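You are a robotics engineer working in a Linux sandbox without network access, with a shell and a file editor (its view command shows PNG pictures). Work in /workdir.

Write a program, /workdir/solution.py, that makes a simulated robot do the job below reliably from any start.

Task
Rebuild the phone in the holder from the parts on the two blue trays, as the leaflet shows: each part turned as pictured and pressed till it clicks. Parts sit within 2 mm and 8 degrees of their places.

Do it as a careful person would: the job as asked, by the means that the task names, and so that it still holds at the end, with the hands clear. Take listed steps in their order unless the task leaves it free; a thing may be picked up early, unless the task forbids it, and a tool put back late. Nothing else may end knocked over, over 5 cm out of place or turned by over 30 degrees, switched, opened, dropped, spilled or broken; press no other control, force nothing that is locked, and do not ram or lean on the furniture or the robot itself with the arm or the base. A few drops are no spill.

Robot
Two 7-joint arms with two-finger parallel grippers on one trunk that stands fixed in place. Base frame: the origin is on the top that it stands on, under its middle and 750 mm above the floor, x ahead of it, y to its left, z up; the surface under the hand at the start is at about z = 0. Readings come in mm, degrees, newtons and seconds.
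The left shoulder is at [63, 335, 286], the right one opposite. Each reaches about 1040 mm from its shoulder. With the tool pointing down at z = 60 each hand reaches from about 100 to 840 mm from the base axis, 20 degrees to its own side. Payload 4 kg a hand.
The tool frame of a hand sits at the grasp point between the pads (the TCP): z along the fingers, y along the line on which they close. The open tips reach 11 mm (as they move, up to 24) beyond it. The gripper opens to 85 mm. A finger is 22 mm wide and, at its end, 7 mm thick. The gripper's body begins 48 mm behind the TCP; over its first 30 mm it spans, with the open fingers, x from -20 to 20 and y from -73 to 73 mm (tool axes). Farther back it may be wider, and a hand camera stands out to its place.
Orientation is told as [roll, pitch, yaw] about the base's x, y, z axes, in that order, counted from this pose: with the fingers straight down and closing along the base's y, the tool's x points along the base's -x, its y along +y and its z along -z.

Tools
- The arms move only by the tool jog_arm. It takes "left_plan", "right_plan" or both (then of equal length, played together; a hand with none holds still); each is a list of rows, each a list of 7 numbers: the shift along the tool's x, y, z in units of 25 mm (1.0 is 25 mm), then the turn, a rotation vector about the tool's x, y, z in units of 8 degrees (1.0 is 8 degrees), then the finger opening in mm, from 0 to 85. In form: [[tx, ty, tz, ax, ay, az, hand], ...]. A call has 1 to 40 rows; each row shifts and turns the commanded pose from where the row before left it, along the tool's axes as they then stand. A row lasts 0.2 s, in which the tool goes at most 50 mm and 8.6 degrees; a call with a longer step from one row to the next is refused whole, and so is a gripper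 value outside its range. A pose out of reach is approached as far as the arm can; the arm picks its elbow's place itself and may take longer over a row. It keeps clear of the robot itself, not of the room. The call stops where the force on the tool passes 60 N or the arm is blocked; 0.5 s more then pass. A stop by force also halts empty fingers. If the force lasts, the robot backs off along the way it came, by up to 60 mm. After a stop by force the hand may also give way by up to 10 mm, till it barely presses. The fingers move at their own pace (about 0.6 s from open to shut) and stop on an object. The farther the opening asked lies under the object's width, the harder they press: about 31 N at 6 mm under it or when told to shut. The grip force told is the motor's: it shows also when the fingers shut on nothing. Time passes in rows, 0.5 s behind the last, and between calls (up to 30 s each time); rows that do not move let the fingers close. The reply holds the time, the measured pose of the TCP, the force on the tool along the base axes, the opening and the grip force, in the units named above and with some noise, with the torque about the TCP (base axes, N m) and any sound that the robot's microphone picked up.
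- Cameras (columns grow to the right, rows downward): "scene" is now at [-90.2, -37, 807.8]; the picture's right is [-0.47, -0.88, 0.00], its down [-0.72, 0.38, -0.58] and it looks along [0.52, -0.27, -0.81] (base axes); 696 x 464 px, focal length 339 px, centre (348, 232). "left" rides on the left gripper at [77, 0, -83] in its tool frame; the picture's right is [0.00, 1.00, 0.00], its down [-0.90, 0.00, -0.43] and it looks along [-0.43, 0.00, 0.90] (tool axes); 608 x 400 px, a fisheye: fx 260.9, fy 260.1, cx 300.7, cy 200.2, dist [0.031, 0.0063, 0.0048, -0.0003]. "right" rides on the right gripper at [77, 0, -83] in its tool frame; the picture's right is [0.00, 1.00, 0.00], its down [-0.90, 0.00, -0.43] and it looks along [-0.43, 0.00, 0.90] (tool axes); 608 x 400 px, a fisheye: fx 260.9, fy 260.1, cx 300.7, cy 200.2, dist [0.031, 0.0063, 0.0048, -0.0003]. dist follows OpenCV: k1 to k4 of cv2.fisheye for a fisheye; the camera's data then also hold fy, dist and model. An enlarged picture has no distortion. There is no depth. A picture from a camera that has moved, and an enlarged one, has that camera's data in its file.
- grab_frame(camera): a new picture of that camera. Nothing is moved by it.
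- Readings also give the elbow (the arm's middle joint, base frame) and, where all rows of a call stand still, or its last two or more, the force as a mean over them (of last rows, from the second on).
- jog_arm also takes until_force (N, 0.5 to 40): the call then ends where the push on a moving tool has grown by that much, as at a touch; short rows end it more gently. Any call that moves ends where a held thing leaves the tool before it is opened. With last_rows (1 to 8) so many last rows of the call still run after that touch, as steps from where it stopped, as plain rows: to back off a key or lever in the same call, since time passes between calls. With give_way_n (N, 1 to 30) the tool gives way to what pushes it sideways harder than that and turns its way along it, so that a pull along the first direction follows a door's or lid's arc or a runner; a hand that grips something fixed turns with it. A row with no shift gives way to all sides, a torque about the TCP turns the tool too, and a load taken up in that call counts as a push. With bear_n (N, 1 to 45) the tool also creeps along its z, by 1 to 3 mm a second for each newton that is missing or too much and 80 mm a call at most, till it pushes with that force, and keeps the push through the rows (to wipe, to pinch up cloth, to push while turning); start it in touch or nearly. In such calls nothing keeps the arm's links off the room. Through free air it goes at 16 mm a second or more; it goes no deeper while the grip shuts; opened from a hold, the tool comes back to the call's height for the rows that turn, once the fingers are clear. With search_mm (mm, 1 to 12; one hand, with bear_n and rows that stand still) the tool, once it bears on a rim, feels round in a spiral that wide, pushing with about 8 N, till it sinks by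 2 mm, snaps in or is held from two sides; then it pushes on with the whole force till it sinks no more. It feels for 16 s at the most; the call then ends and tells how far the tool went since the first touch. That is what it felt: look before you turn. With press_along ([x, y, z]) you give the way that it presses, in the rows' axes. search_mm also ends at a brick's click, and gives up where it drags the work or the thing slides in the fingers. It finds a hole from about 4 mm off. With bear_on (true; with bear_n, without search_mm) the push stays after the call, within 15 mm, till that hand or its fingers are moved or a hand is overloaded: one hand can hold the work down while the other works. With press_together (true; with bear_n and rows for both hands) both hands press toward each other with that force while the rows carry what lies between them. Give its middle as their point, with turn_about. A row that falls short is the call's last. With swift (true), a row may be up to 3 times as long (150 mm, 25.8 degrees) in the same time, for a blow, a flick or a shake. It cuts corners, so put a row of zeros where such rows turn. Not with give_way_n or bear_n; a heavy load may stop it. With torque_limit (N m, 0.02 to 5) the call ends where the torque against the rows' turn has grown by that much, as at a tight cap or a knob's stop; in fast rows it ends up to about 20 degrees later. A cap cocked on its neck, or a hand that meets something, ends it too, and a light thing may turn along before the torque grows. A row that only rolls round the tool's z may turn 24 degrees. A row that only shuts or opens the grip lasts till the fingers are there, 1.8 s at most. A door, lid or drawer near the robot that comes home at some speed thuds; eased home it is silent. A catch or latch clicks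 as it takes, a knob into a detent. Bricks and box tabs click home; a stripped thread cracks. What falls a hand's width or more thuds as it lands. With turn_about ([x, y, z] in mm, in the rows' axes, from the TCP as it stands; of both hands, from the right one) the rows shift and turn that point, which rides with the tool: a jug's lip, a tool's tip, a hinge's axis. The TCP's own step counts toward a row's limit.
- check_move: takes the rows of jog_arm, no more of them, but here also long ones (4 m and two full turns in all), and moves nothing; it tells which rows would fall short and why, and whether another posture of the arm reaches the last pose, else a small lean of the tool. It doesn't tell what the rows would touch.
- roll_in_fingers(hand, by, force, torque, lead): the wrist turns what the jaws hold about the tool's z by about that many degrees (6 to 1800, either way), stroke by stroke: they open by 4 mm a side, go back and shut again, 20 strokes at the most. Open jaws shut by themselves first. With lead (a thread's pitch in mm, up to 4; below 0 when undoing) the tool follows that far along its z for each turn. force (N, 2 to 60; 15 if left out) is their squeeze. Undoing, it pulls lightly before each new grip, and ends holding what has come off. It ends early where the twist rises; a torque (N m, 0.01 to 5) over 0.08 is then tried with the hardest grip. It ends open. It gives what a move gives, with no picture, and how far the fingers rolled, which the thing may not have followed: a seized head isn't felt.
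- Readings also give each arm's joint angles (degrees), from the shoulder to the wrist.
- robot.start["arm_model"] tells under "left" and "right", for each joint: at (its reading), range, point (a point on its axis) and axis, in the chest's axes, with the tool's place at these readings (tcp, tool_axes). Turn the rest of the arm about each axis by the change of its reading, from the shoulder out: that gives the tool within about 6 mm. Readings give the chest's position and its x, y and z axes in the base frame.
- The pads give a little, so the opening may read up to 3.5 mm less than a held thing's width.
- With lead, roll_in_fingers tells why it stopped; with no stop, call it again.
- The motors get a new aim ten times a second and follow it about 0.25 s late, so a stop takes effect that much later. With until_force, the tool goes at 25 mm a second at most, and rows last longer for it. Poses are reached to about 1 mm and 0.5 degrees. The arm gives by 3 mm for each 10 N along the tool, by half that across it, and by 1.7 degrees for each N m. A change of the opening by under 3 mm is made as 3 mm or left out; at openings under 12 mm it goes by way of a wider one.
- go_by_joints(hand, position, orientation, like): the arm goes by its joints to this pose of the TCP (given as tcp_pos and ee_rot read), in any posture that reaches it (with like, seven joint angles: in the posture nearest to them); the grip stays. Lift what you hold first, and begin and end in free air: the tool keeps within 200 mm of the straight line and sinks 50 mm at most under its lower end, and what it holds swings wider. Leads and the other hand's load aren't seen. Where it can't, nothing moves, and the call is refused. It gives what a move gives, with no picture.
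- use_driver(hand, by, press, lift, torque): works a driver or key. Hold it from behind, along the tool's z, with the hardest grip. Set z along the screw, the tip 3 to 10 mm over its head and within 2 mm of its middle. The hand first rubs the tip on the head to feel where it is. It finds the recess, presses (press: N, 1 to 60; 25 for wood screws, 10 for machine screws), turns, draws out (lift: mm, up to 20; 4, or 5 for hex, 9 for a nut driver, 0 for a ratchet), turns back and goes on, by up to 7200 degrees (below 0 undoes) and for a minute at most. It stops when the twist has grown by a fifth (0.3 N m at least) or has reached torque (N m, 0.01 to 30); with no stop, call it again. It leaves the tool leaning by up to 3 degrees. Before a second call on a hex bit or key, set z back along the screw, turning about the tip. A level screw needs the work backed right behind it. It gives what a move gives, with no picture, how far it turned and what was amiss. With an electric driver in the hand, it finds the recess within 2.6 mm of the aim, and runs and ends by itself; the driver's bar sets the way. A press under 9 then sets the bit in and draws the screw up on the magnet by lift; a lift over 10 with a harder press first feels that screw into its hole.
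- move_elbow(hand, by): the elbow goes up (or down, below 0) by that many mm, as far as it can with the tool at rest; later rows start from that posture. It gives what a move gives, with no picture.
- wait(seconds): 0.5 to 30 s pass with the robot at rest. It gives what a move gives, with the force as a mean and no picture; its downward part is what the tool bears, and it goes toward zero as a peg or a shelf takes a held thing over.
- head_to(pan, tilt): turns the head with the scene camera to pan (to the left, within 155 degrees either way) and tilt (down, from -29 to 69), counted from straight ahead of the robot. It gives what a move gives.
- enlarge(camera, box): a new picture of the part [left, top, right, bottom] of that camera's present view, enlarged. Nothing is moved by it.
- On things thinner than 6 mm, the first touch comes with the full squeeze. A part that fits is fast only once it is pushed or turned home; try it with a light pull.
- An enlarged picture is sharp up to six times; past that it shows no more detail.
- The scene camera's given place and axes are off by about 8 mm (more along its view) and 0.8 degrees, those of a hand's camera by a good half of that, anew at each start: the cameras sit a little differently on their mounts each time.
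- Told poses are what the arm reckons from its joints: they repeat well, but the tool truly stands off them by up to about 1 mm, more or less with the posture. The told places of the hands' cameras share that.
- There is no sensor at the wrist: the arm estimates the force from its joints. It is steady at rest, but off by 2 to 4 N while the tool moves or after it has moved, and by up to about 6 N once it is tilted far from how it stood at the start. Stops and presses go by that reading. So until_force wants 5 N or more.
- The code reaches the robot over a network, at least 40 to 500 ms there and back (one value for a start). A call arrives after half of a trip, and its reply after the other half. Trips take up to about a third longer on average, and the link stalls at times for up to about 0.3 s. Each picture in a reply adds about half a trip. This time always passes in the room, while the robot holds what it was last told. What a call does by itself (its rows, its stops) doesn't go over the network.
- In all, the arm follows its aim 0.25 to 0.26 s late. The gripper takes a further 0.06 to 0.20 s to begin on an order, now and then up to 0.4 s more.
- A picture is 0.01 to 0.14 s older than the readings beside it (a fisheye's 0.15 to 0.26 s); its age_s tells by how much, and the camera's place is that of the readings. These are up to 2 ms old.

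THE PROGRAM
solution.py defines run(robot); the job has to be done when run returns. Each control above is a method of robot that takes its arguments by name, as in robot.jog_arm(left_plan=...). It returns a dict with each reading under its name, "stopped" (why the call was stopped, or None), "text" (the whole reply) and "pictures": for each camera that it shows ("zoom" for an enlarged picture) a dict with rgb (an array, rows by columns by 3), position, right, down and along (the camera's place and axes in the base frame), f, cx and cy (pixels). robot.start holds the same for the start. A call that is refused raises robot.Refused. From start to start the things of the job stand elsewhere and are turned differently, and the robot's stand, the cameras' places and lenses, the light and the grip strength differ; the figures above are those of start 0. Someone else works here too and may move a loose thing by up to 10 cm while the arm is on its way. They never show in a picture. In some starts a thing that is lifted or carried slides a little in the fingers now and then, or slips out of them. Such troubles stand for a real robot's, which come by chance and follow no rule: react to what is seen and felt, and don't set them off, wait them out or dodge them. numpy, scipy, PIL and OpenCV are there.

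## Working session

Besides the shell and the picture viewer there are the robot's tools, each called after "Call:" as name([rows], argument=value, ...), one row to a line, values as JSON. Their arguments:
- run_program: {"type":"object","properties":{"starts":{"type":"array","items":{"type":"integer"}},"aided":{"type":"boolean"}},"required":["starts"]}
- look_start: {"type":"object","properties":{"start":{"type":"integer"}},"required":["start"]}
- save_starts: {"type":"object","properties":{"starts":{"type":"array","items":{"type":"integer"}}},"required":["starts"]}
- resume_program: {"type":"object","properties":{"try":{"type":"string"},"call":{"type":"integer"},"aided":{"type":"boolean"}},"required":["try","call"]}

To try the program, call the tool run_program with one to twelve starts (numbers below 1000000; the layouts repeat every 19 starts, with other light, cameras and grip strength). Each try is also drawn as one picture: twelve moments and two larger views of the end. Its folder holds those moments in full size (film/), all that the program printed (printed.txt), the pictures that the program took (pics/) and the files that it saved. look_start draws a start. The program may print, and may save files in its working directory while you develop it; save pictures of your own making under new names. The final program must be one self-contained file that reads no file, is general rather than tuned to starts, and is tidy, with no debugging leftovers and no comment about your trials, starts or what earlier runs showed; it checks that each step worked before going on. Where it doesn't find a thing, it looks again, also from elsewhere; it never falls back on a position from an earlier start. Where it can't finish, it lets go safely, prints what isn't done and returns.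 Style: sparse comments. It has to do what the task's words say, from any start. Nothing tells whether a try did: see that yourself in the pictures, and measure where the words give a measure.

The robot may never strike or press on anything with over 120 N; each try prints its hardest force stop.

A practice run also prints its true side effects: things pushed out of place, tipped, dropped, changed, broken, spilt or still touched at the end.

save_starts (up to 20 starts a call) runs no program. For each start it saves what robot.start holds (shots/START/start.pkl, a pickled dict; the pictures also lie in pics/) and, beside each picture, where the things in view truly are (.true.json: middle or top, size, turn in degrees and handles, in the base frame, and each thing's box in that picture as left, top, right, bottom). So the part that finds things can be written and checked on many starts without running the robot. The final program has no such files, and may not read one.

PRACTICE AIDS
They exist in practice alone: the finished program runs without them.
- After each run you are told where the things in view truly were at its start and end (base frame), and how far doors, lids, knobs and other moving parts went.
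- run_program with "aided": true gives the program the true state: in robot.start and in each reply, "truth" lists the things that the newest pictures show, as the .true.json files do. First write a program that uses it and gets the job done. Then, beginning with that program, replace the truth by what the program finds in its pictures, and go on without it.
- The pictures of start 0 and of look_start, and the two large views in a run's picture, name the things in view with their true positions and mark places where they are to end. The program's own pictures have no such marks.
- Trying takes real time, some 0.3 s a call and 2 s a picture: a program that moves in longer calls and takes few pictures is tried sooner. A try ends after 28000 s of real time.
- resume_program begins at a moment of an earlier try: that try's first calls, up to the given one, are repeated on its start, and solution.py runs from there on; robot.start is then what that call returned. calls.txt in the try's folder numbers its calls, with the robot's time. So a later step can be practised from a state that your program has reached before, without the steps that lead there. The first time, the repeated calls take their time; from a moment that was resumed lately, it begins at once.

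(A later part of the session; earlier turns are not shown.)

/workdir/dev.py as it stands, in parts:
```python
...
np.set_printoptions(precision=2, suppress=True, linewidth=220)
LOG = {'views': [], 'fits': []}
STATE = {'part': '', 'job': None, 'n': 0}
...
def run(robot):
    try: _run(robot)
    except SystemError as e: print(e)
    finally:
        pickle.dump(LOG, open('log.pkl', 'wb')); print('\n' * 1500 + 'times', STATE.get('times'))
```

Call:
run_program(starts=[7,9,13])

```text
start 7: the program ran to its end; ended at 696 s after 393 calls; force stops 0; side effects: none; picture: runs/021_start7/film.png
truly, at the start (base frame, mm): rear camera middle [291.0, 177.0, 16.0], turned -106.0 degrees; earpiece middle [274.0, 118.0, 15.0], turned -106.0 degrees; front camera middle [258.0, 60.0, 16.0], turned -106.0 degrees; main board middle [344.0, -226.0, 15.0], turned -106.0 degrees; shield can middle [237.0, 192.0, 14.0], turned -106.0 degrees; charging board middle [218.0, 133.0, 16.0], turned -106.0 degrees; loudspeaker middle [204.0, 75.0, 16.0], turned -106.0 degrees; sim reader middle [183.0, 207.0, 15.0], turned -106.0 degrees; vibration motor middle [166.0, 148.0, 15.0], turned -106.0 degrees; slim battery middle [328.0, -301.0, 16.0], turned -106.0 degrees; flex strip middle [242.0, -276.0, 15.0], turned -106.0 degrees; board cover middle [264.0, -202.0, 15.0], turned -106.0 degrees; port bracket middle [150.0, 90.0, 15.0], turned -106.0 degrees; teal back cover middle [263.0, -366.0, 16.0], turned -106.0 degrees; phone leaflet middle [573.0, -52.0, 133.0], turned -91.0 degrees; thumb nut middle [386.0, 296.0, 14.0], turned -90.0 degrees
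truly, at the end (base frame, mm): rear camera middle [351.0, -36.0, 20.0], turned -90.0 degrees; earpiece middle [351.0, -56.0, 19.0], turned -90.0 degrees; front camera middle [351.0, -69.0, 20.0], turned -91.0 degrees; main board middle [327.0, -50.0, 19.0], turned -90.0 degrees; shield can middle [332.0, -40.0, 21.0], turned -93.0 degrees; charging board middle [246.0, -40.0, 20.0], turned -89.0 degrees; loudspeaker middle [248.0, -66.0, 20.0], turned -90.0 degrees; sim reader middle [296.0, -28.0, 19.0], turned -90.0 degrees; slim battery middle [284.0, -56.0, 20.0], turned -90.0 degrees; flex strip middle [285.0, -47.0, 21.0], turned -88.0 degrees; board cover middle [264.0, -202.0, 15.0], turned -106.0 degrees; port bracket middle [150.0, 90.0, 15.0], turned -106.0 degrees; teal back cover middle [263.0, -366.0, 16.0], turned -106.0 degrees; small blue kitting tray middle [218.0, 133.0, 8.0], turned -106.0 degrees; large blue kitting tray middle [281.0, -290.0, 9.0], turned -106.0 degrees; phone leaflet middle [573.0, -52.0, 133.0], turned -91.0 degrees
  0.22] z -0.75 share 0.65 n 512
   v68 lay d [ -0.17  -0.01   1.33   0.85 -14.24  -2.68] z 24.89 share 0.51 n 278
   v68 watch_phone d [ 0.01  0.45  0.09 -0.14  0.98 -0.33] z -0.67 share 0.61 n 551
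675 l lay.lower tips [285.15 -46.47  22.1 ] F [-1.5 -0.1  0.1] w 11.2 17.7 STOP 
679 l lay.lower tips [285.35 -46.07  22.  ] F [-1.  -0.1 -0.4] w 11.2 17.2 STOP 
680 l lay.grip tips [285.35 -46.07  22.06] F [-1.1 -0.3 -1.1] w 16.1 0.0  
   v69 watch_phone d [-0.03  0.12  0.5  -0.17  0.57  0.07] z -0.17 share 0.63 n 889
   v69 locate d [ 1.69  0.31 -0.31  1.55 -1.1   2.42] z 20.31 share 0.87 n 402 OFF [ 1.67  0.3   0.69  1.55 -1.1   2.42]
688 l take.lower tips [285.45 -48.12  22.15] F [-2.   1.   0.9] w 19.2 0.3 STOP 
   v70 take d [ 0.09 -0.15 -0.02  0.68 -0.01  0.01] z 20.28 share 0.85 n 402
694 l take.grip tips [285.19 -48.51  22.44] F [-2.   0.3  2.1] w 6.8 0.1  
flex strip: the fingers missed the flex strip; trying again
dev stop




























































































































































































































































































































































































































































































































































































































































































































































































































































































































































































































































































































































































































































































































































































































































































































































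times [110, 154, 204, 268, 311, 354, 496, 536, 586, 630]

start 9: the program ran to its end; ended at 440 s after 279 calls; force stops 0; side effects: none; picture: runs/021_start9/film.png
truly, at the start (base frame, mm): rear camera middle [243.0, 171.0, 16.0], turned -75.0 degrees; earpiece middle [259.0, 111.0, 15.0], turned -75.0 degrees; front camera middle [274.0, 53.0, 16.0], turned -75.0 degrees; main board middle [304.0, -229.0, 15.0], turned -105.0 degrees; shield can middle [189.0, 157.0, 14.0], turned -75.0 degrees; charging board middle [203.0, 96.0, 16.0], turned -75.0 degrees; loudspeaker middle [220.0, 39.0, 16.0], turned -75.0 degrees; sim reader middle [135.0, 143.0, 15.0], turned -75.0 degrees; vibration motor middle [151.0, 83.0, 15.0], turned -75.0 degrees; slim battery middle [290.0, -305.0, 16.0], turned -105.0 degrees; flex strip middle [203.0, -282.0, 15.0], turned -105.0 degrees; board cover middle [223.0, -207.0, 15.0], turned -105.0 degrees; port bracket middle [166.0, 25.0, 15.0], turned -75.0 degrees; teal back cover middle [227.0, -372.0, 16.0], turned -105.0 degrees; phone leaflet middle [550.0, 42.0, 133.0], turned -98.0 degrees; large blue kitting tray middle [243.0, -295.0, 9.0], turned -105.0 degrees
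truly, at the end (base frame, mm): rear camera middle [351.0, -36.0, 20.0], turned -90.0 degrees; earpiece middle [351.0, -56.0, 19.0], turned -90.0 degrees; front camera middle [351.0, -69.0, 20.0], turned -90.0 degrees; main board middle [327.0, -50.0, 19.0], turned -90.0 degrees; shield can middle [332.0, -40.0, 21.0], turned -88.0 degrees; charging board middle [246.0, -40.0, 20.0], turned -90.0 degrees; loudspeaker middle [248.0, -66.0, 20.0], turned -90.0 degrees; sim reader middle [135.0, 143.0, 15.0], turned -75.0 degrees; vibration motor middle [295.0, -32.0, 22.0], turned -15.0 degrees; slim battery middle [290.0, -305.0, 16.0], turned -105.0 degrees; flex strip middle [203.0, -282.0, 15.0], turned -105.0 degrees; board cover middle [223.0, -207.0, 15.0], turned -105.0 degrees; port bracket middle [166.0, 25.0, 15.0], turned -75.0 degrees; teal back cover middle [227.0, -372.0, 16.0], turned -105.0 degrees; small blue kitting tray middle [203.0, 96.0, 8.0], turned -75.0 degrees; phone leaflet middle [550.0, 42.0, 133.0], turned -98.0 degrees
 19.1 ] F [ 1.6 -2.   1.8] w 11.1 18.8 STOP 
369 r lay.grip tips [267.56 -27.6   19.13] F [ 1.7 -1.9  1.1] w 14.7 0.0  
   v44 watch_phone d [-0.3  -0.47 -0.03 -0.22  0.03  0.03] z -0.74 share 0.65 n 1304
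   v44 locate d [-1.33 -0.1  -0.1  -1.19 -0.66  0.  ] z 18.35 share 0.33 n 116 OFF [-1.33 -0.12  0.9  -1.19 -0.66  0.  ]
   v44 sightings at [266.4  -26.51  18.42] yaw -0.0 share 0.29
   v44 sightings at [270.69 -12.69  18.9 ] yaw -0.0 share 0.20
SEARCH
   v47 sightings at [293.71   6.13  12.14] yaw -0.0 share 0.36
   v47 sightings at [283.26   0.89  13.58] yaw 0.0 share 0.25
SEARCH
   v50 sightings at [273.08  55.48  12.28] yaw 0.0 share 0.31
   v50 sightings at [297.93  41.59  12.75] yaw 0.0 share 0.52
438 r take.lower tips [298.27  42.73   5.11] F [ 0.4 -2.2  1.6] w 18.1 0.3 STOP 
   v51 take d [ 1.6   3.23  0.   -0.03 -0.02 -0.  ] z 12.71 share 0.23 n 120
vibration motor: the vibration motor isn't between the fingers; trying again
dev stop




























































































































































































































































































































































































































































































































































































































































































































































































































































































































































































































































































































































































































































































































































































































































































































































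times [97, 129, 163, 198, 240, 289, 325]

start 13: the program ran to its end; ended at 796 s after 479 calls; force stops 0; side effects: none; picture: runs/021_start13/film.png
truly, at the start (base frame, mm): rear camera middle [243.0, 179.0, 16.0], turned -66.0 degrees; earpiece middle [267.0, 122.0, 15.0], turned -66.0 degrees; front camera middle [291.0, 67.0, 16.0], turned -66.0 degrees; main board middle [286.0, -211.0, 15.0], turned -72.0 degrees; shield can middle [191.0, 157.0, 14.0], turned -66.0 degrees; charging board middle [214.0, 99.0, 16.0], turned -66.0 degrees; loudspeaker middle [240.0, 45.0, 16.0], turned -66.0 degrees; sim reader middle [140.0, 134.0, 15.0], turned -66.0 degrees; vibration motor middle [165.0, 77.0, 15.0], turned -66.0 degrees; slim battery middle [316.0, -283.0, 16.0], turned -72.0 degrees; flex strip middle [230.0, -311.0, 15.0], turned -72.0 degrees; board cover middle [206.0, -237.0, 15.0], turned -72.0 degrees; port bracket middle [189.0, 22.0, 15.0], turned -66.0 degrees; teal back cover middle [299.0, -373.0, 16.0], turned -72.0 degrees; phone leaflet middle [562.0, -73.0, 133.0], turned -88.0 degrees; small blue kitting tray middle [214.0, 99.0, 8.0], turned -66.0 degrees
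truly, at the end (base frame, mm): rear camera middle [351.0, -36.0, 20.0], turned -90.0 degrees; earpiece middle [351.0, -56.0, 19.0], turned -89.0 degrees; front camera middle [351.0, -69.0, 20.0], turned -89.0 degrees; main board middle [327.0, -50.0, 19.0], turned -90.0 degrees; shield can middle [331.0, -40.0, 21.0], turned -90.0 degrees; charging board middle [246.0, -40.0, 20.0], turned -89.0 degrees; loudspeaker middle [248.0, -66.0, 20.0], turned -90.0 degrees; sim reader middle [296.0, -28.0, 19.0], turned -90.0 degrees; slim battery middle [284.0, -56.0, 20.0], turned -90.0 degrees; flex strip middle [283.0, -46.0, 21.0], turned -90.0 degrees; board cover middle [327.0, -50.0, 22.0], turned -90.0 degrees; port bracket middle [251.0, -40.0, 22.0], turned -91.0 degrees; teal back cover middle [298.0, -50.0, 22.0], turned -89.0 degrees; press leaflet middle [556.0, 580.0, 133.0], turned -90.0 degrees; yellow buffer middle [386.0, 350.0, 12.0], turned -90.0 degrees; thumb nut middle [386.0, 296.0, 14.0], turned -90.0 degrees
-1.32 -0.23] z 25.95 share 0.64 n 771
   v81 watch_phone d [ 0.09 -0.44 -0.11 -0.06 -0.43 -0.03] z -0.11 share 0.68 n 700
769 r lay.lower tips [298.44 -49.87  19.99] F [-3.2 -1.1  1.5] w 60.0 17.0 STOP 
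772 r lay.lower tips [298.54 -50.27  20.09] F [-1.9  0.3  0.2] w 60.0 18.0 STOP 
775 r lay.lower tips [298.84 -50.27  19.89] F [-1.3 -0.6  2.1] w 60.0 17.1 STOP 
776 r lay.grip tips [298.57 -50.27  20.98] F [-1.7 -0.5  0.4] w 64.4 0.0  
   v82 watch_phone d [ 0.18  0.32 -0.99  0.85 -0.08 -0.04] z -1.10 share 0.72 n 913
   v82 locate d [-0.31 -0.46 -0.98 -0.09  0.05  0.48] z 18.52 share 0.64 n 874 OFF [-0.31 -0.46  0.02 -0.09  0.05  0.48]
782 r press.grip tips [297.68 -50.2   57.67] F [-1.1 -1.5 -0.8] w 0.0 25.0  
786 r press.lower tips [292.81 -50.46  26.67] F [-2.2 -0.9  3.2] w 0.0 20.8 STOP 
789 r press.lower tips [292.87 -50.27  25.37] F [-1.9  0.3  2.3] w 0.0 20.9 STOP ['heard: snap']
The phone is rebuilt.




























































































































































































































































































































































































































































































































































































































































































































































































































































































































































































































































































































































































































































































































































































































































































































































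times [108, 150, 188, 228, 278, 320, 403, 474, 510, 561, 621, 662, 732, 790]
```

```bash
cd /workdir; ls runs | tail -3
```

```text
021_start13
021_start7
021_start9
```

```bash
cd /workdir && python - <<'E'
d=open('dev.py').read()
d=d.replace("LOG = {'views'","_out, _print = open('log.txt', 'w'), print\ndef print(*a):\n    _print(*a, file=_out, flush=True)\n    if sys._getframe(1).f_code.co_name in ('install', 'run', 'work') and not str(a[0]).startswith(('==', 'mounts', '{')): _print(str(a[0])[:110], *a[1:])\nLOG = {'views'")
d=d.replace("'\\n' * 1500 + 'times'","'times'")
open('dev.py','w').write(d)
E
cat > cl.sh <<'E'
#!/bin/sh
# cl.sh RUN FROM [TO]: compact log between parts
f=$(ls runs/$1*/log.txt 2>/dev/null || ls runs/$1*/printed.txt)
awk -v a="== $2" -v b="== ${3:-zzz}" 'index($0,a)==1{p=1} index($0,b)==1{p=0} p' $f | grep -v '^$' | grep -v 'press.grip' | awk '!(/sightings/ && $NF<0.45)' | sed -E 's/ +/ /g; s/\[ /[/g; s/ \]/]/g; s/watch_phone/ph/; s/sightings at/s/; s/ share / s/; s/; the commanded pose is now the measured one//g' | cut -c1-150
E
chmod +x cl.sh; ./cl.sh 021_start13 "main board"
```

```text
== main board
 grasp ('left', 0, -90, 52, 'main board') [49. 57. -40. 71. 37. 65. 71.]
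 v20 s [286.15 -211.76 12.22] yaw -71.9 s0.74
 v20 s [286.16 -211.79 12.36] yaw 108.1 s0.49
199 l take.lower tips [287.15 -211.75 4.39] F [0.1 0.6 1.1] w 59.2 0.2 STOP 
 v21 take d [-0.14 -0.27 0.25 -0.1 0.04 -0.05] z 12.25 s0.77 n 914
206 l take.grip tips [286.19 -211.53 10.86] F [-0.2 -0.3 0.9] w 51.9 17.6 
 v22 lay d [0.6 0.2 0.76 0.04 -1.3 0.53] z 31.15 s0.64 n 810
 v22 ph d [-0.06 -0.84 0.01 -0.05 0.37 -0.08] z -1.20 s0.75 n 769
 v23 lay d [0.64 0.16 0.67 0.21 -1.12 0.68] z 23.16 s0.67 n 810
 v23 ph d [-0.01 -0.08 0.18 -0.08 -0.01 -0.03] z -1.02 s0.70 n 799
216 l lay.lower tips [325.94 -49.49 19.36] F [2.7 -0.2 0.8] w 51.9 18.1 STOP 
217 l lay.grip tips [325.93 -49.5 20.19] F [2.5 -0.7 0.1] w 56.0 0.1 
 v24 ph d [-0.3 -0.16 -0.28 0.02 0.07 0.02] z -1.30 s0.71 n 1205
 v24 locate d [-0.07 -0.13 0.38 -0.01 -0.39 0.28] z 17.60 s0.74 n 914 OFF [-0.07 -0.13 1.38 -0.01 -0.39 0.28]
227 l press.lower tips [325.84 -47.63 18.76] F [-0.9 0.1 0.1] w 0.0 20.8 STOP ['heard: snap']
== shield can
 grasp ('right', 0, 90, 24, 'shield can') [66. 42. -14. 92. 12. 48. -61.]
 v25 s [192.46 157.45 13.85] yaw 113.2 s0.87
248 r take.lower tips [191.34 155.94 5.33] F [-1.2 -2. 1.7] w 31.6 0.0 STOP 
 v26 take d [0.09 -0.71 0.02 -0.49 -0.06 0.22] z 12.95 s0.87 n 304
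255 r take.grip tips [191.43 156.53 11.97] F [-1. -0.2 0.7] w 24.1 17.8 
 v27 lay d [-0.58 0.15 0.72 -1.27 3.72 0.61] z 31.06 s0.78 n 244
 v27 ph d [-0.24 2.19 0.81 0.23 0.23 -0.06] z -0.50 s0.67 n 1250
 v28 lay d [-0.2 0.16 0.68 -2.09 4.05 0.39] z 25.32 s0.80 n 243
 v28 ph d [0.11 0.1 0. -0.01 -0.02 -0.01] z -0.50 s0.65 n 1300
266 r lay.lower tips [331.92 -39.94 20.57] F [-1.4 0.9 2.1] w 24.1 17.8 STOP 
267 r lay.grip tips [332.06 -40.18 20.74] F [-0.2 0.6 0.6] w 28.1 0.1 
 v29 ph d [0.11 0.16 -0.15 0.09 -0.01 -0.01] z -0.65 s0.70 n 1442
 v29 locate d [-0.3 0.15 0.58 -1.13 0.24 -0.59] z 20.63 s0.75 n 304 OFF [-0.31 0.15 1.58 -1.13 0.24 -0.59]
277 r press.lower tips [332.46 -39.98 21.46] F [-2.9 0.7 1.1] w 0.0 21.1 STOP ['heard: snap']
== charging board
 grasp ('right', 0, 90, 30.5, 'charging board') [62. 38. -12. 102. 11. 42. -57.]
 v30 s [216.99 100.37 13.5] yaw -66.3 s0.60
 v30 s [217.36 100.43 14.27] yaw 113.1 s0.49
287 r take.lower tips [216.82 99.68 5.11] F [-2.5 -0.4 1.9] w 38.0 0.1 STOP 
 v31 take d [-0.21 -0.65 0.4 0.03 0.16 -0.18] z 13.11 s0.81 n 320
292 r take.grip tips [215.72 99.98 12.05] F [-2.7 0.3 0.5] w 30.7 18.0 
 v32 lay d [-0.51 -0.43 1.55 -0.52 0.99 -0.18] z 32.66 s0.61 n 254
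 v32 ph d [-0.32 -0.16 0.35 -0.03 0.27 0.02] z -0.30 s0.63 n 711
 v33 lay d [-0.03 -0.29 1.87 -0.47 1.19 0.37] z 24.48 s0.59 n 238
 v33 ph d [0.14 0.12 0.07 0. -0.1 -0.06] z -0.22 s0.68 n 705
301 r lay.lower tips [249.66 -38.86 19.45] F [-0.7 0.8 -0.2] w 30.7 17.6 STOP 
304 r lay.lower tips [249.46 -39.16 19.45] F [-1.7 1.3 1.] w 30.7 17.8 STOP 
307 r lay.lower tips [249.06 -39.22 19.45] F [-2.4 1.6 1.5] w 30.7 17.9 STOP 
308 r lay.grip tips [249.06 -39.22 19.85] F [-2.4 1.8 0.7] w 34.8 0.0 
 v34 ph d [0.11 0.23 -0.04 -0.09 0.03 0.02] z -0.27 s0.70 n 1056
 v34 locate d [0.27 -0.12 0.94 -0.04 0.31 -0.08] z 19.31 s0.62 n 320 OFF [0.26 -0.12 1.94 -0.04 0.31 -0.08]
319 r press.lower tips [249.96 -37.57 19.26] F [-2. -0.8 1.3] w 0.0 20.9 STOP ['heard: snap']
== loudspeaker
 grasp ('right', 0, 0, 17, 'loudspeaker') [74. 33. 14. 111. -12. 38. -119.]
 v35 s [241.7 42.26 13.31] yaw -66.6 s0.96
 v35 s [241.66 42.37 13.09] yaw 113.4 s0.59
330 r take.lower tips [242.14 40.63 4.87] F [-0.9 -1. 0.9] w 24.1 0.3 STOP 
 v36 take d [-1.19 0.21 0.41 0.11 0.73 -0.09] z 12.89 s0.90 n 276
335 r take.grip tips [241.8 42.11 13.97] F [-1.1 1.1 0.4] w 16.8 18.2 
 v37 lay d [0.46 0.95 -0.14 -0.13 1.28 0.43] z 31.24 s0.78 n 211
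 v37 ph d [2.71 -0.13 -0.32 0.13 0.13 0.1] z -0.59 s0.60 n 699
 v38 lay d [-0.54 1.16 -1.39 -0.28 2.35 0.33] z 22.09 s0.71 n 210
 v38 ph d [0.28 -0.12 0.27 -0.39 -0.4 0.34] z -0.32 s0.53 n 575
344 r lay.lower tips [248.44 -69.64 20.67] F [-2.9 3.3 -0.2] w 16.8 18.0 STOP 
347 r lay.lower tips [248.54 -71.48 19.97] F [-1.1 -0.1 0.2] w 16.8 17.4 STOP 
349 r lay.grip tips [248.44 -71.48 20.03] F [-1.1 0.1 -0.2] w 21.2 0.1 
 v39 ph d [0.89 -0.08 0.12 0.09 -0.39 -0.29] z -0.20 s0.54 n 951
 v39 locate d [1.96 0.16 0.17 -0.27 -2.15 0.58] z 18.82 s0.68 n 275 OFF [1.96 0.15 1.17 -0.27 -2.15 0.58]
356 r take.lower tips [249.84 -73.98 19.07] F [-2.8 -1.9 0.] w 24.1 0.0 STOP 
 v40 take d [-0.41 -0.01 0.01 -0.12 -0.89 -0.2] z 18.83 s0.89 n 276
360 r take.grip tips [248.62 -71.34 20.28] F [-4. 1.8 -0.1] w 17.1 17.4 
 v41 lay d [-0.83 0.72 1.2 0.51 -3.79 0.75] z 32.73 s0.83 n 186
 v41 ph d [-1.25 0.04 -0.45 0.06 0.71 0.01] z -0.66 s0.57 n 720
 v42 lay d [-0.45 0.69 1.76 0.71 -3.47 0.58] z 24.28 s0.82 n 185
 v42 ph d [0.32 0.03 0.43 -0.27 -0.38 0.54] z -0.23 s0.51 n 563
369 r lay.lower tips [248.26 -70.59 19.98] F [-1.1 0.8 1.3] w 17.1 16.9 STOP 
372 r lay.lower tips [248.26 -70.49 19.98] F [-2.1 -0.8 0.3] w 17.1 17.3 STOP 
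375 r lay.lower tips [248.16 -70.19 19.78] F [-1.7 -0.7 0.9] w 17.1 17.0 STOP 
378 r lay.lower tips [248.26 -70.39 20.08] F [-1.9 -0.3 1.9] w 17.1 17.1 STOP 
381 r lay.lower tips [248.26 -70.69 19.88] F [-1.6 -0.3 1.] w 17.1 17.5 STOP 
385 r lay.lower tips [248.36 -70.49 19.98] F [-2. 0.1 2.3] w 17.1 17.1 STOP 
388 r lay.lower tips [248.16 -70.59 19.88] F [-1.4 -1.9 1.2] w 17.1 17.3 STOP 
391 r lay.lower tips [248.26 -70.49 19.88] F [-2.4 -0.2 1.] w 17.1 17.4 STOP 
392 r lay.grip tips [248.46 -69.58 19.83] F [-1.9 0.4 -0.9] w 21.2 0.0 
 v43 ph d [0.11 -0.02 -0.55 0.16 0.54 -0.64] z -0.78 s0.56 n 958
 v43 locate d [-0.26 -0.05 0.1 0.01 0.38 0.53] z 17.95 s0.86 n 276 OFF [-0.27 -0.06 1.1 0.01 0.38 0.53]
402 r press.lower tips [249.36 -69.08 22.96] F [-2.3 -0.2 -1.5] w 0.0 23.3 STOP ['heard: snap']
== vibration motor
 grasp ('right', 0, -90, 11, 'vibration motor') [73. 33. -3. 110. 2. 37. 125.]
 v44 s [163.98 74.22 12.54] yaw -0.0 s0.92
 v44 s [163.97 74.21 12.55] yaw -0.0 s0.92
426 r take.lower tips [163.91 74.89 5.01] F [-1.9 1.1 1.2] w 18.0 0.8 STOP 
 v45 take d [0.14 0.21 0.08 0.31 -0.01 -0.] z 12.69 s0.94 n 120
433 r take.grip tips [163.79 74.63 13.9] F [-3.1 -0.3 -0.4] w 11.3 18.0 
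 v46 lay d [2.34 0.15 1.94 0.64 5.86 0.] z 32.95 s0.81 n 78
 v46 ph d [-0.19 -3.03 0.33 0.1 -0.02 -0.] z -0.44 s0.68 n 931
 v47 lay d [2.38 -0. 2.55 0.99 7.67 0.] z 24.26 s0.63 n 77
 v47 ph d [0. 0.06 0.22 -0.03 -0.08 -0.03] z -0.22 s0.67 n 999
443 r lay.lower tips [265. -28.37 19.] F [-0.9 0.2 0.] w 11.3 18.0 STOP 
446 r lay.lower tips [265.2 -28.27 19.1] F [-2. 1. 0.6] w 11.3 18.2 STOP 
449 r lay.lower tips [265.3 -28.27 19.3] F [-2.5 0.9 0.4] w 11.3 17.3 STOP 
452 r lay.lower tips [265.1 -28.47 19.3] F [-2.5 1.7 1.1] w 11.3 17.8 STOP 
455 r lay.lower tips [265.3 -28.27 19.2] F [-2.3 0. 0.5] w 11.3 17.9 STOP 
459 r lay.lower tips [265.5 -28.37 19.3] F [-0.8 -0.8 0.3] w 11.3 17.9 STOP 
462 r lay.lower tips [265.3 -28.47 19.2] F [-0.9 -0.4 0.7] w 11.3 17.3 STOP 
463 r lay.grip tips [265.3 -28.47 19.33] F [-1. -0.7 0.4] w 14.8 0.0 
 v48 ph d [-0.17 0.01 0.1 -0.05 -0.05 0.05] z -0.12 s0.72 n 1297
 v48 locate d [-0.14 0.1 0.21 1.62 0.2 0.] z 18.92 s0.87 n 120 OFF [-0.14 0.09 1.21 1.62 0.2 0.]
473 r press.lower tips [265.6 -30.37 20.86] F [-1.8 0.5 1.2] w 0.0 25.1 STOP ['heard: snap']
== sim reader
 grasp ('right', 0, -90, 12, 'sim reader') [75. 38. -8. 99. 7. 44. 118.]
 v49 s [140.05 131.05 12.29] yaw 113.7 s0.65
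483 r take.lower tips [139.22 130.96 5.03] F [-1. -0.5 -0.9] w 18.8 0.1 STOP 
 v50 take d [-0.33 -0.35 0.07 0.07 0.36 -0.19] z 12.71 s0.77 n 404
487 r take.grip tips [139.3 131.3 13.3] F [-1.5 0.1 -0.9] w 11.9 19.4 
 v51 lay d [2.22 0.35 0.77 -1. -0.3 -0.12] z 31.21 s0.65 n 261
 v51 ph d [0.02 0.05 -0.32 0.19 -0.79 -0.35] z -0.44 s0.55 n 761
 v52 lay d [2.83 0.13 1.44 -0.82 0.88 0.05] z 23.66 s0.62 n 254
 v52 ph d [0.31 -0.02 0.41 -0.02 -0.37 0.11] z -0.02 s0.59 n 849
497 r lay.lower tips [293.32 -28.43 19.3] F [-1.6 -1.2 0.1] w 11.9 18.7 STOP 
499 r lay.grip tips [293.32 -28.43 19.25] F [-1. -0.9 -0.1] w 15.9 0.1 
 v53 ph d [0.18 -0.05 0.09 -0.09 -0.26 0.09] z 0.07 s0.64 n 1120
 v53 locate d [0.01 0.7 -0.43 2.06 1.92 -0.12] z 17.84 s0.62 n 404 OFF [0.03 0.7 0.57 2.06 1.92 -0.12]
509 r press.lower tips [293.92 -30.23 20.26] F [-1.3 -0.1 0.4] w 0.0 20.8 STOP ['heard: snap']
== slim battery
 grasp ('right', 0, 90, 39, 'slim battery') [11. 20. 1. 138. -1. 22. 9.]
 v54 s [315.78 -282.54 12.52] yaw -71.8 s0.76
 v54 s [316.01 -282.32 13.07] yaw 107.8 s0.64
527 r take.lower tips [318.92 -281.25 4.85] F [-2.7 1.3 0.8] w 45.5 0.0 STOP 
 v55 take d [-0.09 -0.5 -0.31 -0.91 -0.08 -0.29] z 12.14 s0.73 n 654
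536 r take.grip tips [317.89 -281.56 14.46] F [-1.6 1. 0.5] w 40.0 18.1 
 v56 lay d [-0.35 -0.11 -0.84 -1.53 0.72 -0.28] z 29.71 s0.72 n 602
 v56 ph d [-3.15 2.47 -0.6 0.45 0.78 0.22] z -0.60 s0.75 n 451
 v57 lay d [-0.22 -0.22 -0.98 -1.31 0.35 -0.21] z 23.47 s0.72 n 603
 v57 ph d [0.03 -0.48 0.15 0.34 0.25 -0.12] z -0.45 s0.67 n 630
546 r lay.lower tips [286.74 -56.64 20.66] F [-2.7 -0.7 2.3] w 40.0 17.7 STOP 
547 r lay.grip tips [286.74 -56.64 21.] F [-2.3 -0.4 1.1] w 43.2 0.1 
 v58 ph d [0.35 1.07 0.22 -0.43 0.08 -0.06] z -0.21 s0.67 n 958
 v58 locate d [-0.38 0.61 0.51 -0.46 -0.82 0.29] z 18.84 s0.66 n 577 OFF [-0.38 0.61 1.51 -0.46 -0.82 0.29]
557 r press.lower tips [285.44 -56.34 23.26] F [-2.3 -0.1 1.] w 0.0 20.9 STOP 
560 r press.lower tips [285.24 -56.54 22.06] F [-3. 0.2 2.6] w 0.0 20.9 STOP ['heard: snap']
== flex strip
 grasp ('left', -2, 90, 12, 'flex strip') [73. 61. -3. 48. 0. 71. -92.]
 v59 s [230.99 -310.35 12.71] yaw 108.0 s0.87
 v59 s [248.55 -304.65 13.46] yaw 108.1 s0.56
581 l take.lower tips [231.13 -310.54 4.55] F [-0.3 -1. 1.7] w 18.8 0.1 STOP 
 v60 take d [-0.22 -0.76 0.21 0.52 -0.07 0.03] z 11.97 s0.86 n 402
585 l take.grip tips [229.9 -310.71 12.12] F [0.5 -0.1 -0.5] w 11.9 19.2 
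 v61 lay d [-0.36 -0.03 0.09 0.77 0.12 -0.01] z 31.56 s0.72 n 251
 v61 ph d [-0.85 0.8 0.08 -0.3 -0.85 0.3] z -0.13 s0.68 n 540
 v62 lay d [-0.4 0.25 0.47 0.83 -0.02 0.02] z 26.63 s0.76 n 253
 v62 ph d [0.16 -0.67 0.07 0.26 0.24 -0.05] z -0.06 s0.58 n 537
596 l lay.lower tips [283.29 -45.7 22.32] F [2.7 0.6 0.9] w 11.9 18.6 STOP 
598 l lay.lower tips [283.29 -46.1 22.32] F [0.3 0.9 1.8] w 11.9 18.5 STOP 
602 l lay.lower tips [283.29 -45.9 22.22] F [0.1 0.3 -0.5] w 11.9 19.1 STOP 
605 l lay.lower tips [283.09 -46.1 22.32] F [0.5 1.3 0.5] w 11.9 18.7 STOP 
608 l lay.lower tips [283.39 -46.2 22.22] F [-0.8 -0.3 0.3] w 11.9 18.8 STOP 
610 l lay.grip tips [283.39 -46.2 22.27] F [-0.8 -0.6 -0.3] w 15.9 0.0 
 v63 ph d [0.15 0.07 0.54 0.38 -0.56 0.02] z 0.48 s0.68 n 917
 v63 locate d [0.14 -0.97 -0.66 0.87 1.04 -0.37] z 20.18 s0.77 n 402 OFF [0.16 -0.96 0.34 0.87 1.04 -0.37]
620 l press.lower tips [278.64 -45.96 22.58] F [-0.9 -0.4 1.1] w 0.0 21.6 STOP ['heard: snap']
== port bracket
 grasp ('left', 0, 90, 30, 'port bracket') [67. 26. 0. 126. 0. 29. -90.]
 v64 s [189.27 23.22 12.85] yaw 113.5 s0.81
629 l take.lower tips [189.14 22.92 4.77] F [3. -0.8 -0.2] w 36.8 0.1 STOP 
 v65 take d [-0.36 -0.23 0.15 -0.55 0.09 0.09] z 12.52 s0.87 n 220
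638 l take.grip tips [188.74 23.12 14.18] F [0.1 0. -0.3] w 29.9 18.1 
 v66 lay d [-0.49 -0.36 1.3 -0.87 1.39 1.8] z 31.87 s0.82 n 176
 v66 ph d [-0.4 -0.18 -0.09 -0.05 0.74 -0.04] z 0.39 s0.64 n 559
 v67 lay d [-0.54 -0.39 1.24 -0.18 2.13 1.] z 25.60 s0.65 n 178
 v67 ph d [0.09 0.01 -0.12 -0.13 0.06 -0.05] z 0.27 s0.65 n 561
646 l lay.lower tips [250.88 -39.5 22.08] F [1. -1.5 1.7] w 29.9 17.6 STOP 
650 l lay.lower tips [250.94 -39.5 22.28] F [-0.9 0.5 2.3] w 29.9 17.8 STOP 
651 l lay.grip tips [250.98 -39.5 22.61] F [-0.9 0.2 1.6] w 34.5 0.2 
 v68 ph d [0.14 0.44 0.3 -0.21 -0.35 0.06] z 0.58 s0.64 n 891
 v68 locate d [0.11 0.14 0.01 0.34 0.41 -1.01] z 20.91 s0.84 n 220 OFF [0.12 0.14 1.01 0.34 0.41 -1.01]
661 l press.lower tips [251.6 -39.62 23.66] F [-0.2 0.4 -1.] w 0.0 21.3 STOP ['heard: snap']
== board cover
 grasp ('left', 0, 90, 51, 'board cover') [76. 50. 1. 72. -0. 58. -93.]
 v69 s [207.34 -236.34 11.87] yaw 108.0 s0.77
672 l take.lower tips [208.1 -236.8 4.45] F [1.2 -1.7 0.9] w 57.7 0.2 STOP 
 v70 take d [0.58 -0.7 0.01 0.24 -0.07 0.01] z 12.06 s0.84 n 712
678 l take.grip tips [206.89 -237.27 13.65] F [1.4 0.9 1.5] w 51.3 18.0 
 v71 lay d [-0.01 0.23 -0.14 0.02 -0.05 -0.12] z 31.62 s0.77 n 610
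 v71 ph d [-0.01 1.52 0.01 0.31 0.61 -0.02] z 0.59 s0.44 n 1163
 v72 lay d [-0.53 0.14 0.13 0.3 0.07 -0.09] z 27.38 s0.77 n 612
 v72 ph d [-0.34 0.06 0.02 -0.07 0.04 -0.03] z 0.62 s0.46 n 1240
689 l lay.lower tips [329.97 -49.76 23.75] F [0.5 -3.6 1.1] w 51.3 17.7 STOP 
692 l lay.lower tips [329.84 -49.59 23.55] F [-0.8 -0.7 -0.4] w 51.3 17.8 STOP 
694 l lay.grip tips [329.4 -50.13 24.62] F [1.3 -0.4 -1.7] w 55.7 0.0 
 v73 ph d [-0.28 -2.09 -0.6 -0.14 1.97 -0.02] z 0.00 s0.67 n 1232
 v73 locate d [-0.1 -1.03 0.16 -0.96 1.68 0.18] z 20.89 s0.39 n 712 OFF [-0.14 -1.03 1.16 -0.96 1.68 0.18]
 v73 s [330.17 -49.65 20.63] yaw 90.7 s0.76
702 l take.lower tips [330. -49.7 18.33] F [1.9 -0.2 2.7] w 58.9 0.9 STOP 
 v74 take d [-0.25 -0.53 -0.22 2.42 2.03 -0.12] z 20.41 s0.82 n 712
706 l take.grip tips [330. -49.7 22.55] F [1. 0.8 1.1] w 51.3 17.9 
 v75 lay d [-0.01 0.36 0.6 1.86 3.05 -0.06] z 31.63 s0.77 n 611
 v75 ph d [0.2 -0.31 -0.37 0.2 -1.13 0.05] z -0.38 s0.58 n 1207
 v76 lay d [-0.53 0.46 0.61 1.9 3.16 -0.14] z 25.64 s0.79 n 611
 v76 ph d [-0.28 0.18 -0.09 -0.01 -0.28 0.] z -0.46 s0.57 n 1224
716 l lay.lower tips [327.6 -49.64 22.35] F [2. 0.8 3.2] w 51.3 17.8 STOP 
717 l lay.grip tips [327.6 -49.63 23.] F [2.2 0.5 1.8] w 55.1 0.2 
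 v77 ph d [-0.07 -0.07 0.58 -0.13 1.32 -0.03] z 0.12 s0.62 n 1397
 v77 locate d [0.08 -0.23 -1.19 -0.37 -2.01 -0.14] z 19.69 s0.81 n 712 OFF [0.05 -0.22 -0.19 -0.37 -2.01 -0.14]
727 l press.lower tips [327.7 -49.74 24.86] F [1.5 1. 0.9] w 0.0 21.3 STOP 
731 l press.lower tips [327.7 -49.64 23.46] F [-0.1 -1.4 3.2] w 0.0 21.2 STOP ['heard: snap']
== teal back cover
 grasp ('right', -2, 90, 60, 'teal back cover') [8. 21. 22. 140. -18. 23. 47.]
 v78 s [299.18 -373.52 12.43] yaw -72.0 s0.84
 v78 s [299.18 -373.52 12.38] yaw 108.0 s0.74
748 r take.lower tips [300.09 -373.97 5.07] F [-2.3 -0.5 1.9] w 67.3 0.3 STOP 
 v79 take d [-0.1 -0.34 0.16 -0.18 0.15 -0.] z 12.44 s0.77 n 874
757 r take.grip tips [299.45 -373.82 12.59] F [-1. 1. 1.] w 60.0 17.6 
 v80 lay d [-0.24 0.74 0.03 -0.57 -1.25 -0.18] z 31.12 s0.64 n 771
 v80 ph d [1.18 -0.14 -0.08 -1.16 -1.37 -0.12] z -0.00 s0.68 n 703
 v81 lay d [-0.27 0.32 -0.04 -0.48 -1.32 -0.23] z 25.95 s0.64 n 771
 v81 ph d [0.09 -0.44 -0.11 -0.06 -0.43 -0.03] z -0.11 s0.68 n 700
769 r lay.lower tips [298.44 -49.87 19.99] F [-3.2 -1.1 1.5] w 60.0 17.0 STOP 
772 r lay.lower tips [298.54 -50.27 20.09] F [-1.9 0.3 0.2] w 60.0 18.0 STOP 
775 r lay.lower tips [298.84 -50.27 19.89] F [-1.3 -0.6 2.1] w 60.0 17.1 STOP 
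776 r lay.grip tips [298.57 -50.27 20.98] F [-1.7 -0.5 0.4] w 64.4 0.0 
 v82 ph d [0.18 0.32 -0.99 0.85 -0.08 -0.04] z -1.10 s0.72 n 913
 v82 locate d [-0.31 -0.46 -0.98 -0.09 0.05 0.48] z 18.52 s0.64 n 874 OFF [-0.31 -0.46 0.02 -0.09 0.05 0.48]
786 r press.lower tips [292.81 -50.46 26.67] F [-2.2 -0.9 3.2] w 0.0 20.8 STOP 
789 r press.lower tips [292.87 -50.27 25.37] F [-1.9 0.3 2.3] w 0.0 20.9 STOP ['heard: snap']
The phone is rebuilt.
times [108, 150, 188, 228, 278, 320, 403, 474, 510, 561, 621, 662, 732, 790]
```

```bash
cd /workdir && ./cl.sh 021_start7 "loudspeaker" "sim" | grep -v lay.lower; ./cl.sh 021_start7 "flex"; ./cl.sh 021_start9 "vibration"; python lg.py 021_start9 3 40 41 42 42f 43 44p
```

```text
== loudspeaker
 grasp ('right', 0, 180, 17, 'loudspeaker') [81. 34. 16. 108. -14. 39. 17.]
 v35 s [203.43 76.34 13.02] yaw -105.4 s0.80
 v35 s [203.36 76.1 12.55] yaw 74.5 s0.53
366 r take.lower tips [202.53 74.82 4.76] F [-0.8 0. 0.9] w 23.9 0.0 STOP 
 v36 take d [0.21 0.11 0.24 0.06 -0.93 -0.09] z 12.60 s0.91 n 276
377 r take.grip tips [203. 75.17 14.08] F [1. 0. -0.7] w 17.2 17.8 
 v37 lay d [0.42 -1.47 0.35 -1.95 -1.87 0.23] z 30.41 s0.71 n 211
 v37 ph d [-1.98 2.35 -0.3 -0.24 -0.21 -0.06] z -0.49 s0.73 n 687
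 v38 lay d [0.54 -1.69 0.46 -2.08 -2.32 0.36] z 23.13 s0.74 n 209
 v38 ph d [-0.15 -0.38 -0.13 -0.63 -0.18 -0.22] z -0.62 s0.66 n 693
399 r lay.grip tips [248.46 -64.12 22.63] F [0. 0.7 -0.5] w 21.3 0.1 
 v39 ph d [-0.24 0.31 0.44 0.67 0.46 0.21] z -0.19 s0.64 n 1120
 v39 locate d [-1.83 0.23 0.94 -0.78 0.12 -0.12] z 19.48 s0.66 n 276 OFF [-1.83 0.23 1.94 -0.78 0.12 -0.12]
408 r take.lower tips [246.22 -63.76 17.59] F [0.5 0.1 0.5] w 24.4 0.2 STOP 
 v40 take d [-0.11 -0.06 -0.05 -0.06 1.45 -0.31] z 19.43 s0.82 n 276
413 r take.grip tips [246.6 -63.42 21.98] F [-0.5 -1. 1.9] w 17.2 18.2 
 v41 lay d [0.1 -1.12 0.52 -2.51 1.89 -0.04] z 30.80 s0.67 n 239
 v41 ph d [-0. 0.15 0.2 -0.01 -0.26 0.04] z 0.00 s0.69 n 768
 v42 lay d [0.68 -1.72 -0.29 -2.53 1.26 0.21] z 23.09 s0.73 n 212
 v42 ph d [0.38 -0.4 -0.54 -0.63 -0.22 -0.25] z -0.54 s0.67 n 709
444 r lay.go tips [248.3 -64.49 25.12] F [-0.5 -0.7 -0.1] w 14.0 0.0 STOP ['stopped in row 2 (right hand): the held thing left the tool']
loudspeaker: the right arm was stopped (stopped in row 2 (right hand): the held thing left the tool); trying again
 v43 ph d [-0.13 0.5 -0.02 0.69 0.48 0.23] z -0.56 s0.62 n 1060
 v43 locate d [1.57 1.43 0.21 -0.07 -3.04 0.81] z 18.32 s0.29 n 272 OFF [1.57 1.43 1.21 -0.07 -3.04 0.81]
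 v43 s [247.01 -63.64 20.52] yaw -69.3 s0.66
 v43 s [226.71 -53.45 25.17] yaw -89.9 s0.51
453 r take.lower tips [247.54 -65.27 18.96] F [-0.2 0.2 1.5] w 23.9 0.1 STOP 
 v44 take d [-0.31 -1.32 -0.1 0.19 -0.01 -0.2] z 20.42 s0.82 n 276
461 r take.grip tips [246.84 -64.59 23.81] F [1.7 -0.6 3.8] w 13.3 0.4 
loudspeaker: the fingers missed the loudspeaker; trying again
 v45 ph d [0.09 -0.71 0.12 0.05 -0.08 0.03] z -0.43 s0.61 n 1065
 v45 locate d [1.72 1.3 0.15 -0.13 -1.77 1.25] z 18.37 s0.27 n 275 OFF [1.72 1.3 1.15 -0.13 -1.77 1.25]
 v45 s [245.92 -64.51 19.75] yaw -69.9 s0.69
469 r take.lower tips [245.8 -65.9 19.06] F [0.7 -0.5 2.6] w 23.9 0.0 STOP 
 v46 take d [-0.29 -0.26 -0.04 0.11 -0.45 -0.4] z 19.72 s0.81 n 276
474 r take.grip tips [246.97 -64.93 21.38] F [4.7 0.7 0.3] w 17.2 17.8 
 v47 lay d [0.51 -1.18 -0.2 0.76 -0.01 -0.02] z 30.26 s0.64 n 212
 v47 ph d [-0.2 0.72 0.04 -0.01 -0.16 0.04] z -0.39 s0.67 n 769
 v48 lay d [0.6 -1.36 -0.11 0.51 -0.29 -0.01] z 23.85 s0.69 n 210
 v48 ph d [0.19 -0.48 -0.18 -0.75 -0.22 -0.34] z -0.58 s0.65 n 695
485 r lay.grip tips [248.16 -64.3 22.43] F [0.2 0.1 -0.5] w 21.3 0.0 
 v49 ph d [-0.4 0.36 0.27 0.75 0.59 0.29] z -0.31 s0.66 n 1093
 v49 locate d [-0.36 -0.17 0.66 -0.55 -1.09 -1.19] z 18.96 s0.68 n 276 OFF [-0.37 -0.18 1.66 -0.55 -1.09 -1.19]
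495 r press.lower tips [247.06 -64.2 22.06] F [0.6 -1.5 0.9] w 0.0 22.7 STOP ['heard: snap']
== vibration motor
 grasp ('right', 0, -90, 11, 'vibration motor') [67. 41. -17. 95. 15. 47. 74.]
 v50 s [163.35 147.87 12.71] yaw 0.0 s0.95
 v50 s [163.34 147.88 12.73] yaw 0.0 s0.95
507 r take.lower tips [163.38 147.92 4.9] F [0. -1.4 0.8] w 17.9 0.0 STOP 
 v51 take d [-0.13 0.12 0.09 0.3 -0.02 0.] z 12.59 s0.92 n 120
512 r take.grip tips [163.38 148.02 13.3] F [1.2 -0.2 -0.6] w 11.2 17.6 
 v52 lay d [-0.04 -0.12 0.43 1.84 2.75 0.] z 30.73 s0.92 n 100
 v52 ph d [2.17 -2.3 -0.39 -0.17 0.21 -0.03] z -0.70 s0.62 n 819
 v53 lay d [-0.03 -0.04 0.88 2.22 2.12 0.] z 24.08 s0.82 n 99
 v53 ph d [0.02 0.17 0.16 0.01 -0.17 0.03] z -0.55 s0.68 n 951
524 r lay.grip tips [263.86 -28.64 19.13] F [0.1 0.1 -0.3] w 14.8 0.0 
 v54 ph d [0. -0.18 0.4 -0.01 0.29 0.01] z -0.15 s0.67 n 1324
 v54 locate d [0.08 -0.29 0.32 1.67 -0.27 0.] z 19.14 s0.86 n 114 OFF [0.07 -0.29 1.32 1.67 -0.27 0.]
535 r press.lower tips [264.14 -28.1 20.86] F [1.6 0.9 0.7] w 0.0 24.9 STOP ['heard: snap']
== flex strip
 grasp ('left', 0, 90, 12, 'flex strip') [69. 56. -8. 58. 8. 66. -61.]
 v65 s [242.44 -275.91 12.47] yaw 73.6 s0.91
 v65 s [226.4 -271.19 12.72] yaw 73.5 s0.56
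653 l take.lower tips [244.3 -277.4 4.66] F [-2.2 2.2 1.7] w 19.5 0.1 STOP 
 v66 take d [-0.02 -0.61 0.17 0.37 0.07 0.03] z 12.43 s0.91 n 402
664 l take.grip tips [242.33 -276.35 12.3] F [-1.5 0.4 0.2] w 11.2 17.8 
 v67 lay d [-0.39 0.09 1.1 1.13 -12.34 -3.49] z 31.45 s0.49 n 277
 v67 ph d [-0.6 4.64 -0.46 -0.04 -0.46 0.22] z -0.75 s0.65 n 512
 v68 lay d [-0.17 -0.01 1.33 0.85 -14.24 -2.68] z 24.89 s0.51 n 278
 v68 ph d [0.01 0.45 0.09 -0.14 0.98 -0.33] z -0.67 s0.61 n 551
675 l lay.lower tips [285.15 -46.47 22.1] F [-1.5 -0.1 0.1] w 11.2 17.7 STOP 
679 l lay.lower tips [285.35 -46.07 22.] F [-1. -0.1 -0.4] w 11.2 17.2 STOP 
680 l lay.grip tips [285.35 -46.07 22.06] F [-1.1 -0.3 -1.1] w 16.1 0.0 
 v69 ph d [-0.03 0.12 0.5 -0.17 0.57 0.07] z -0.17 s0.63 n 889
 v69 locate d [1.69 0.31 -0.31 1.55 -1.1 2.42] z 20.31 s0.87 n 402 OFF [1.67 0.3 0.69 1.55 -1.1 2.42]
688 l take.lower tips [285.45 -48.12 22.15] F [-2. 1. 0.9] w 19.2 0.3 STOP 
 v70 take d [0.09 -0.15 -0.02 0.68 -0.01 0.01] z 20.28 s0.85 n 402
694 l take.grip tips [285.19 -48.51 22.44] F [-2. 0.3 2.1] w 6.8 0.1 
flex strip: the fingers missed the flex strip; trying again
dev stop
times [110, 154, 204, 268, 311, 354, 496, 536, 586, 630]
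== vibration motor
 grasp ('right', 0, -90, 11, 'vibration motor') [76. 33. -2. 109. 2. 38. 113.]
 v40 s [151.17 84.28 12.26] yaw -0.0 s0.95
 v40 s [151.16 84.28 12.28] yaw -0.0 s0.95
347 r take.lower tips [150.15 84.67 4.91] F [0.8 -1.2 1.5] w 18.1 0.1 STOP 
 v41 take d [0.07 0.69 0.01 0.1 -0.01 -0.] z 12.52 s0.96 n 120
352 r take.grip tips [151.75 84.47 13.2] F [1.5 -2. 0.3] w 11.1 19.6 
 v42 lay d [-1.42 0.11 1.02 1.06 -5.36 -0.] z 31.14 s0.80 n 85
 v42 ph d [-1.43 0.04 0.08 -0.33 0.08 0.] z -0.96 s0.67 n 870
 v43 lay d [-1.29 -0.17 1.33 2.4 -5.56 0.05] z 23.94 s0.72 n 88
 v43 ph d [-0.21 0.09 0.25 0.06 -0.03 -0.] z -0.72 s0.67 n 824
360 r lay.lower tips [267.66 -27.5 19.1] F [0.1 -0.4 0.8] w 11.1 19.3 STOP 
362 r lay.lower tips [268.06 -27.26 19.] F [0.7 -1.8 -0.3] w 11.1 19.2 STOP 
365 r lay.lower tips [267.76 -27.26 19.2] F [-0.3 -1.1 1.2] w 11.1 19.8 STOP 
368 r lay.lower tips [267.56 -27.6 19.1] F [1.6 -2. 1.8] w 11.1 18.8 STOP 
369 r lay.grip tips [267.56 -27.6 19.13] F [1.7 -1.9 1.1] w 14.7 0.0 
 v44 ph d [-0.3 -0.47 -0.03 -0.22 0.03 0.03] z -0.74 s0.65 n 1304
 v44 locate d [-1.33 -0.1 -0.1 -1.19 -0.66 0.] z 18.35 s0.33 n 116 OFF [-1.33 -0.12 0.9 -1.19 -0.66 0.]
SEARCH
SEARCH
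 v50 s [297.93 41.59 12.75] yaw 0.0 s0.52
438 r take.lower tips [298.27 42.73 5.11] F [0.4 -2.2 1.6] w 18.1 0.3 STOP 
 v51 take d [1.6 3.23 0. -0.03 -0.02 -0.] z 12.71 s0.23 n 120
vibration motor: the vibration motor isn't between the fingers; trying again
dev stop
times [97, 129, 163, 198, 240, 289, 325]
```

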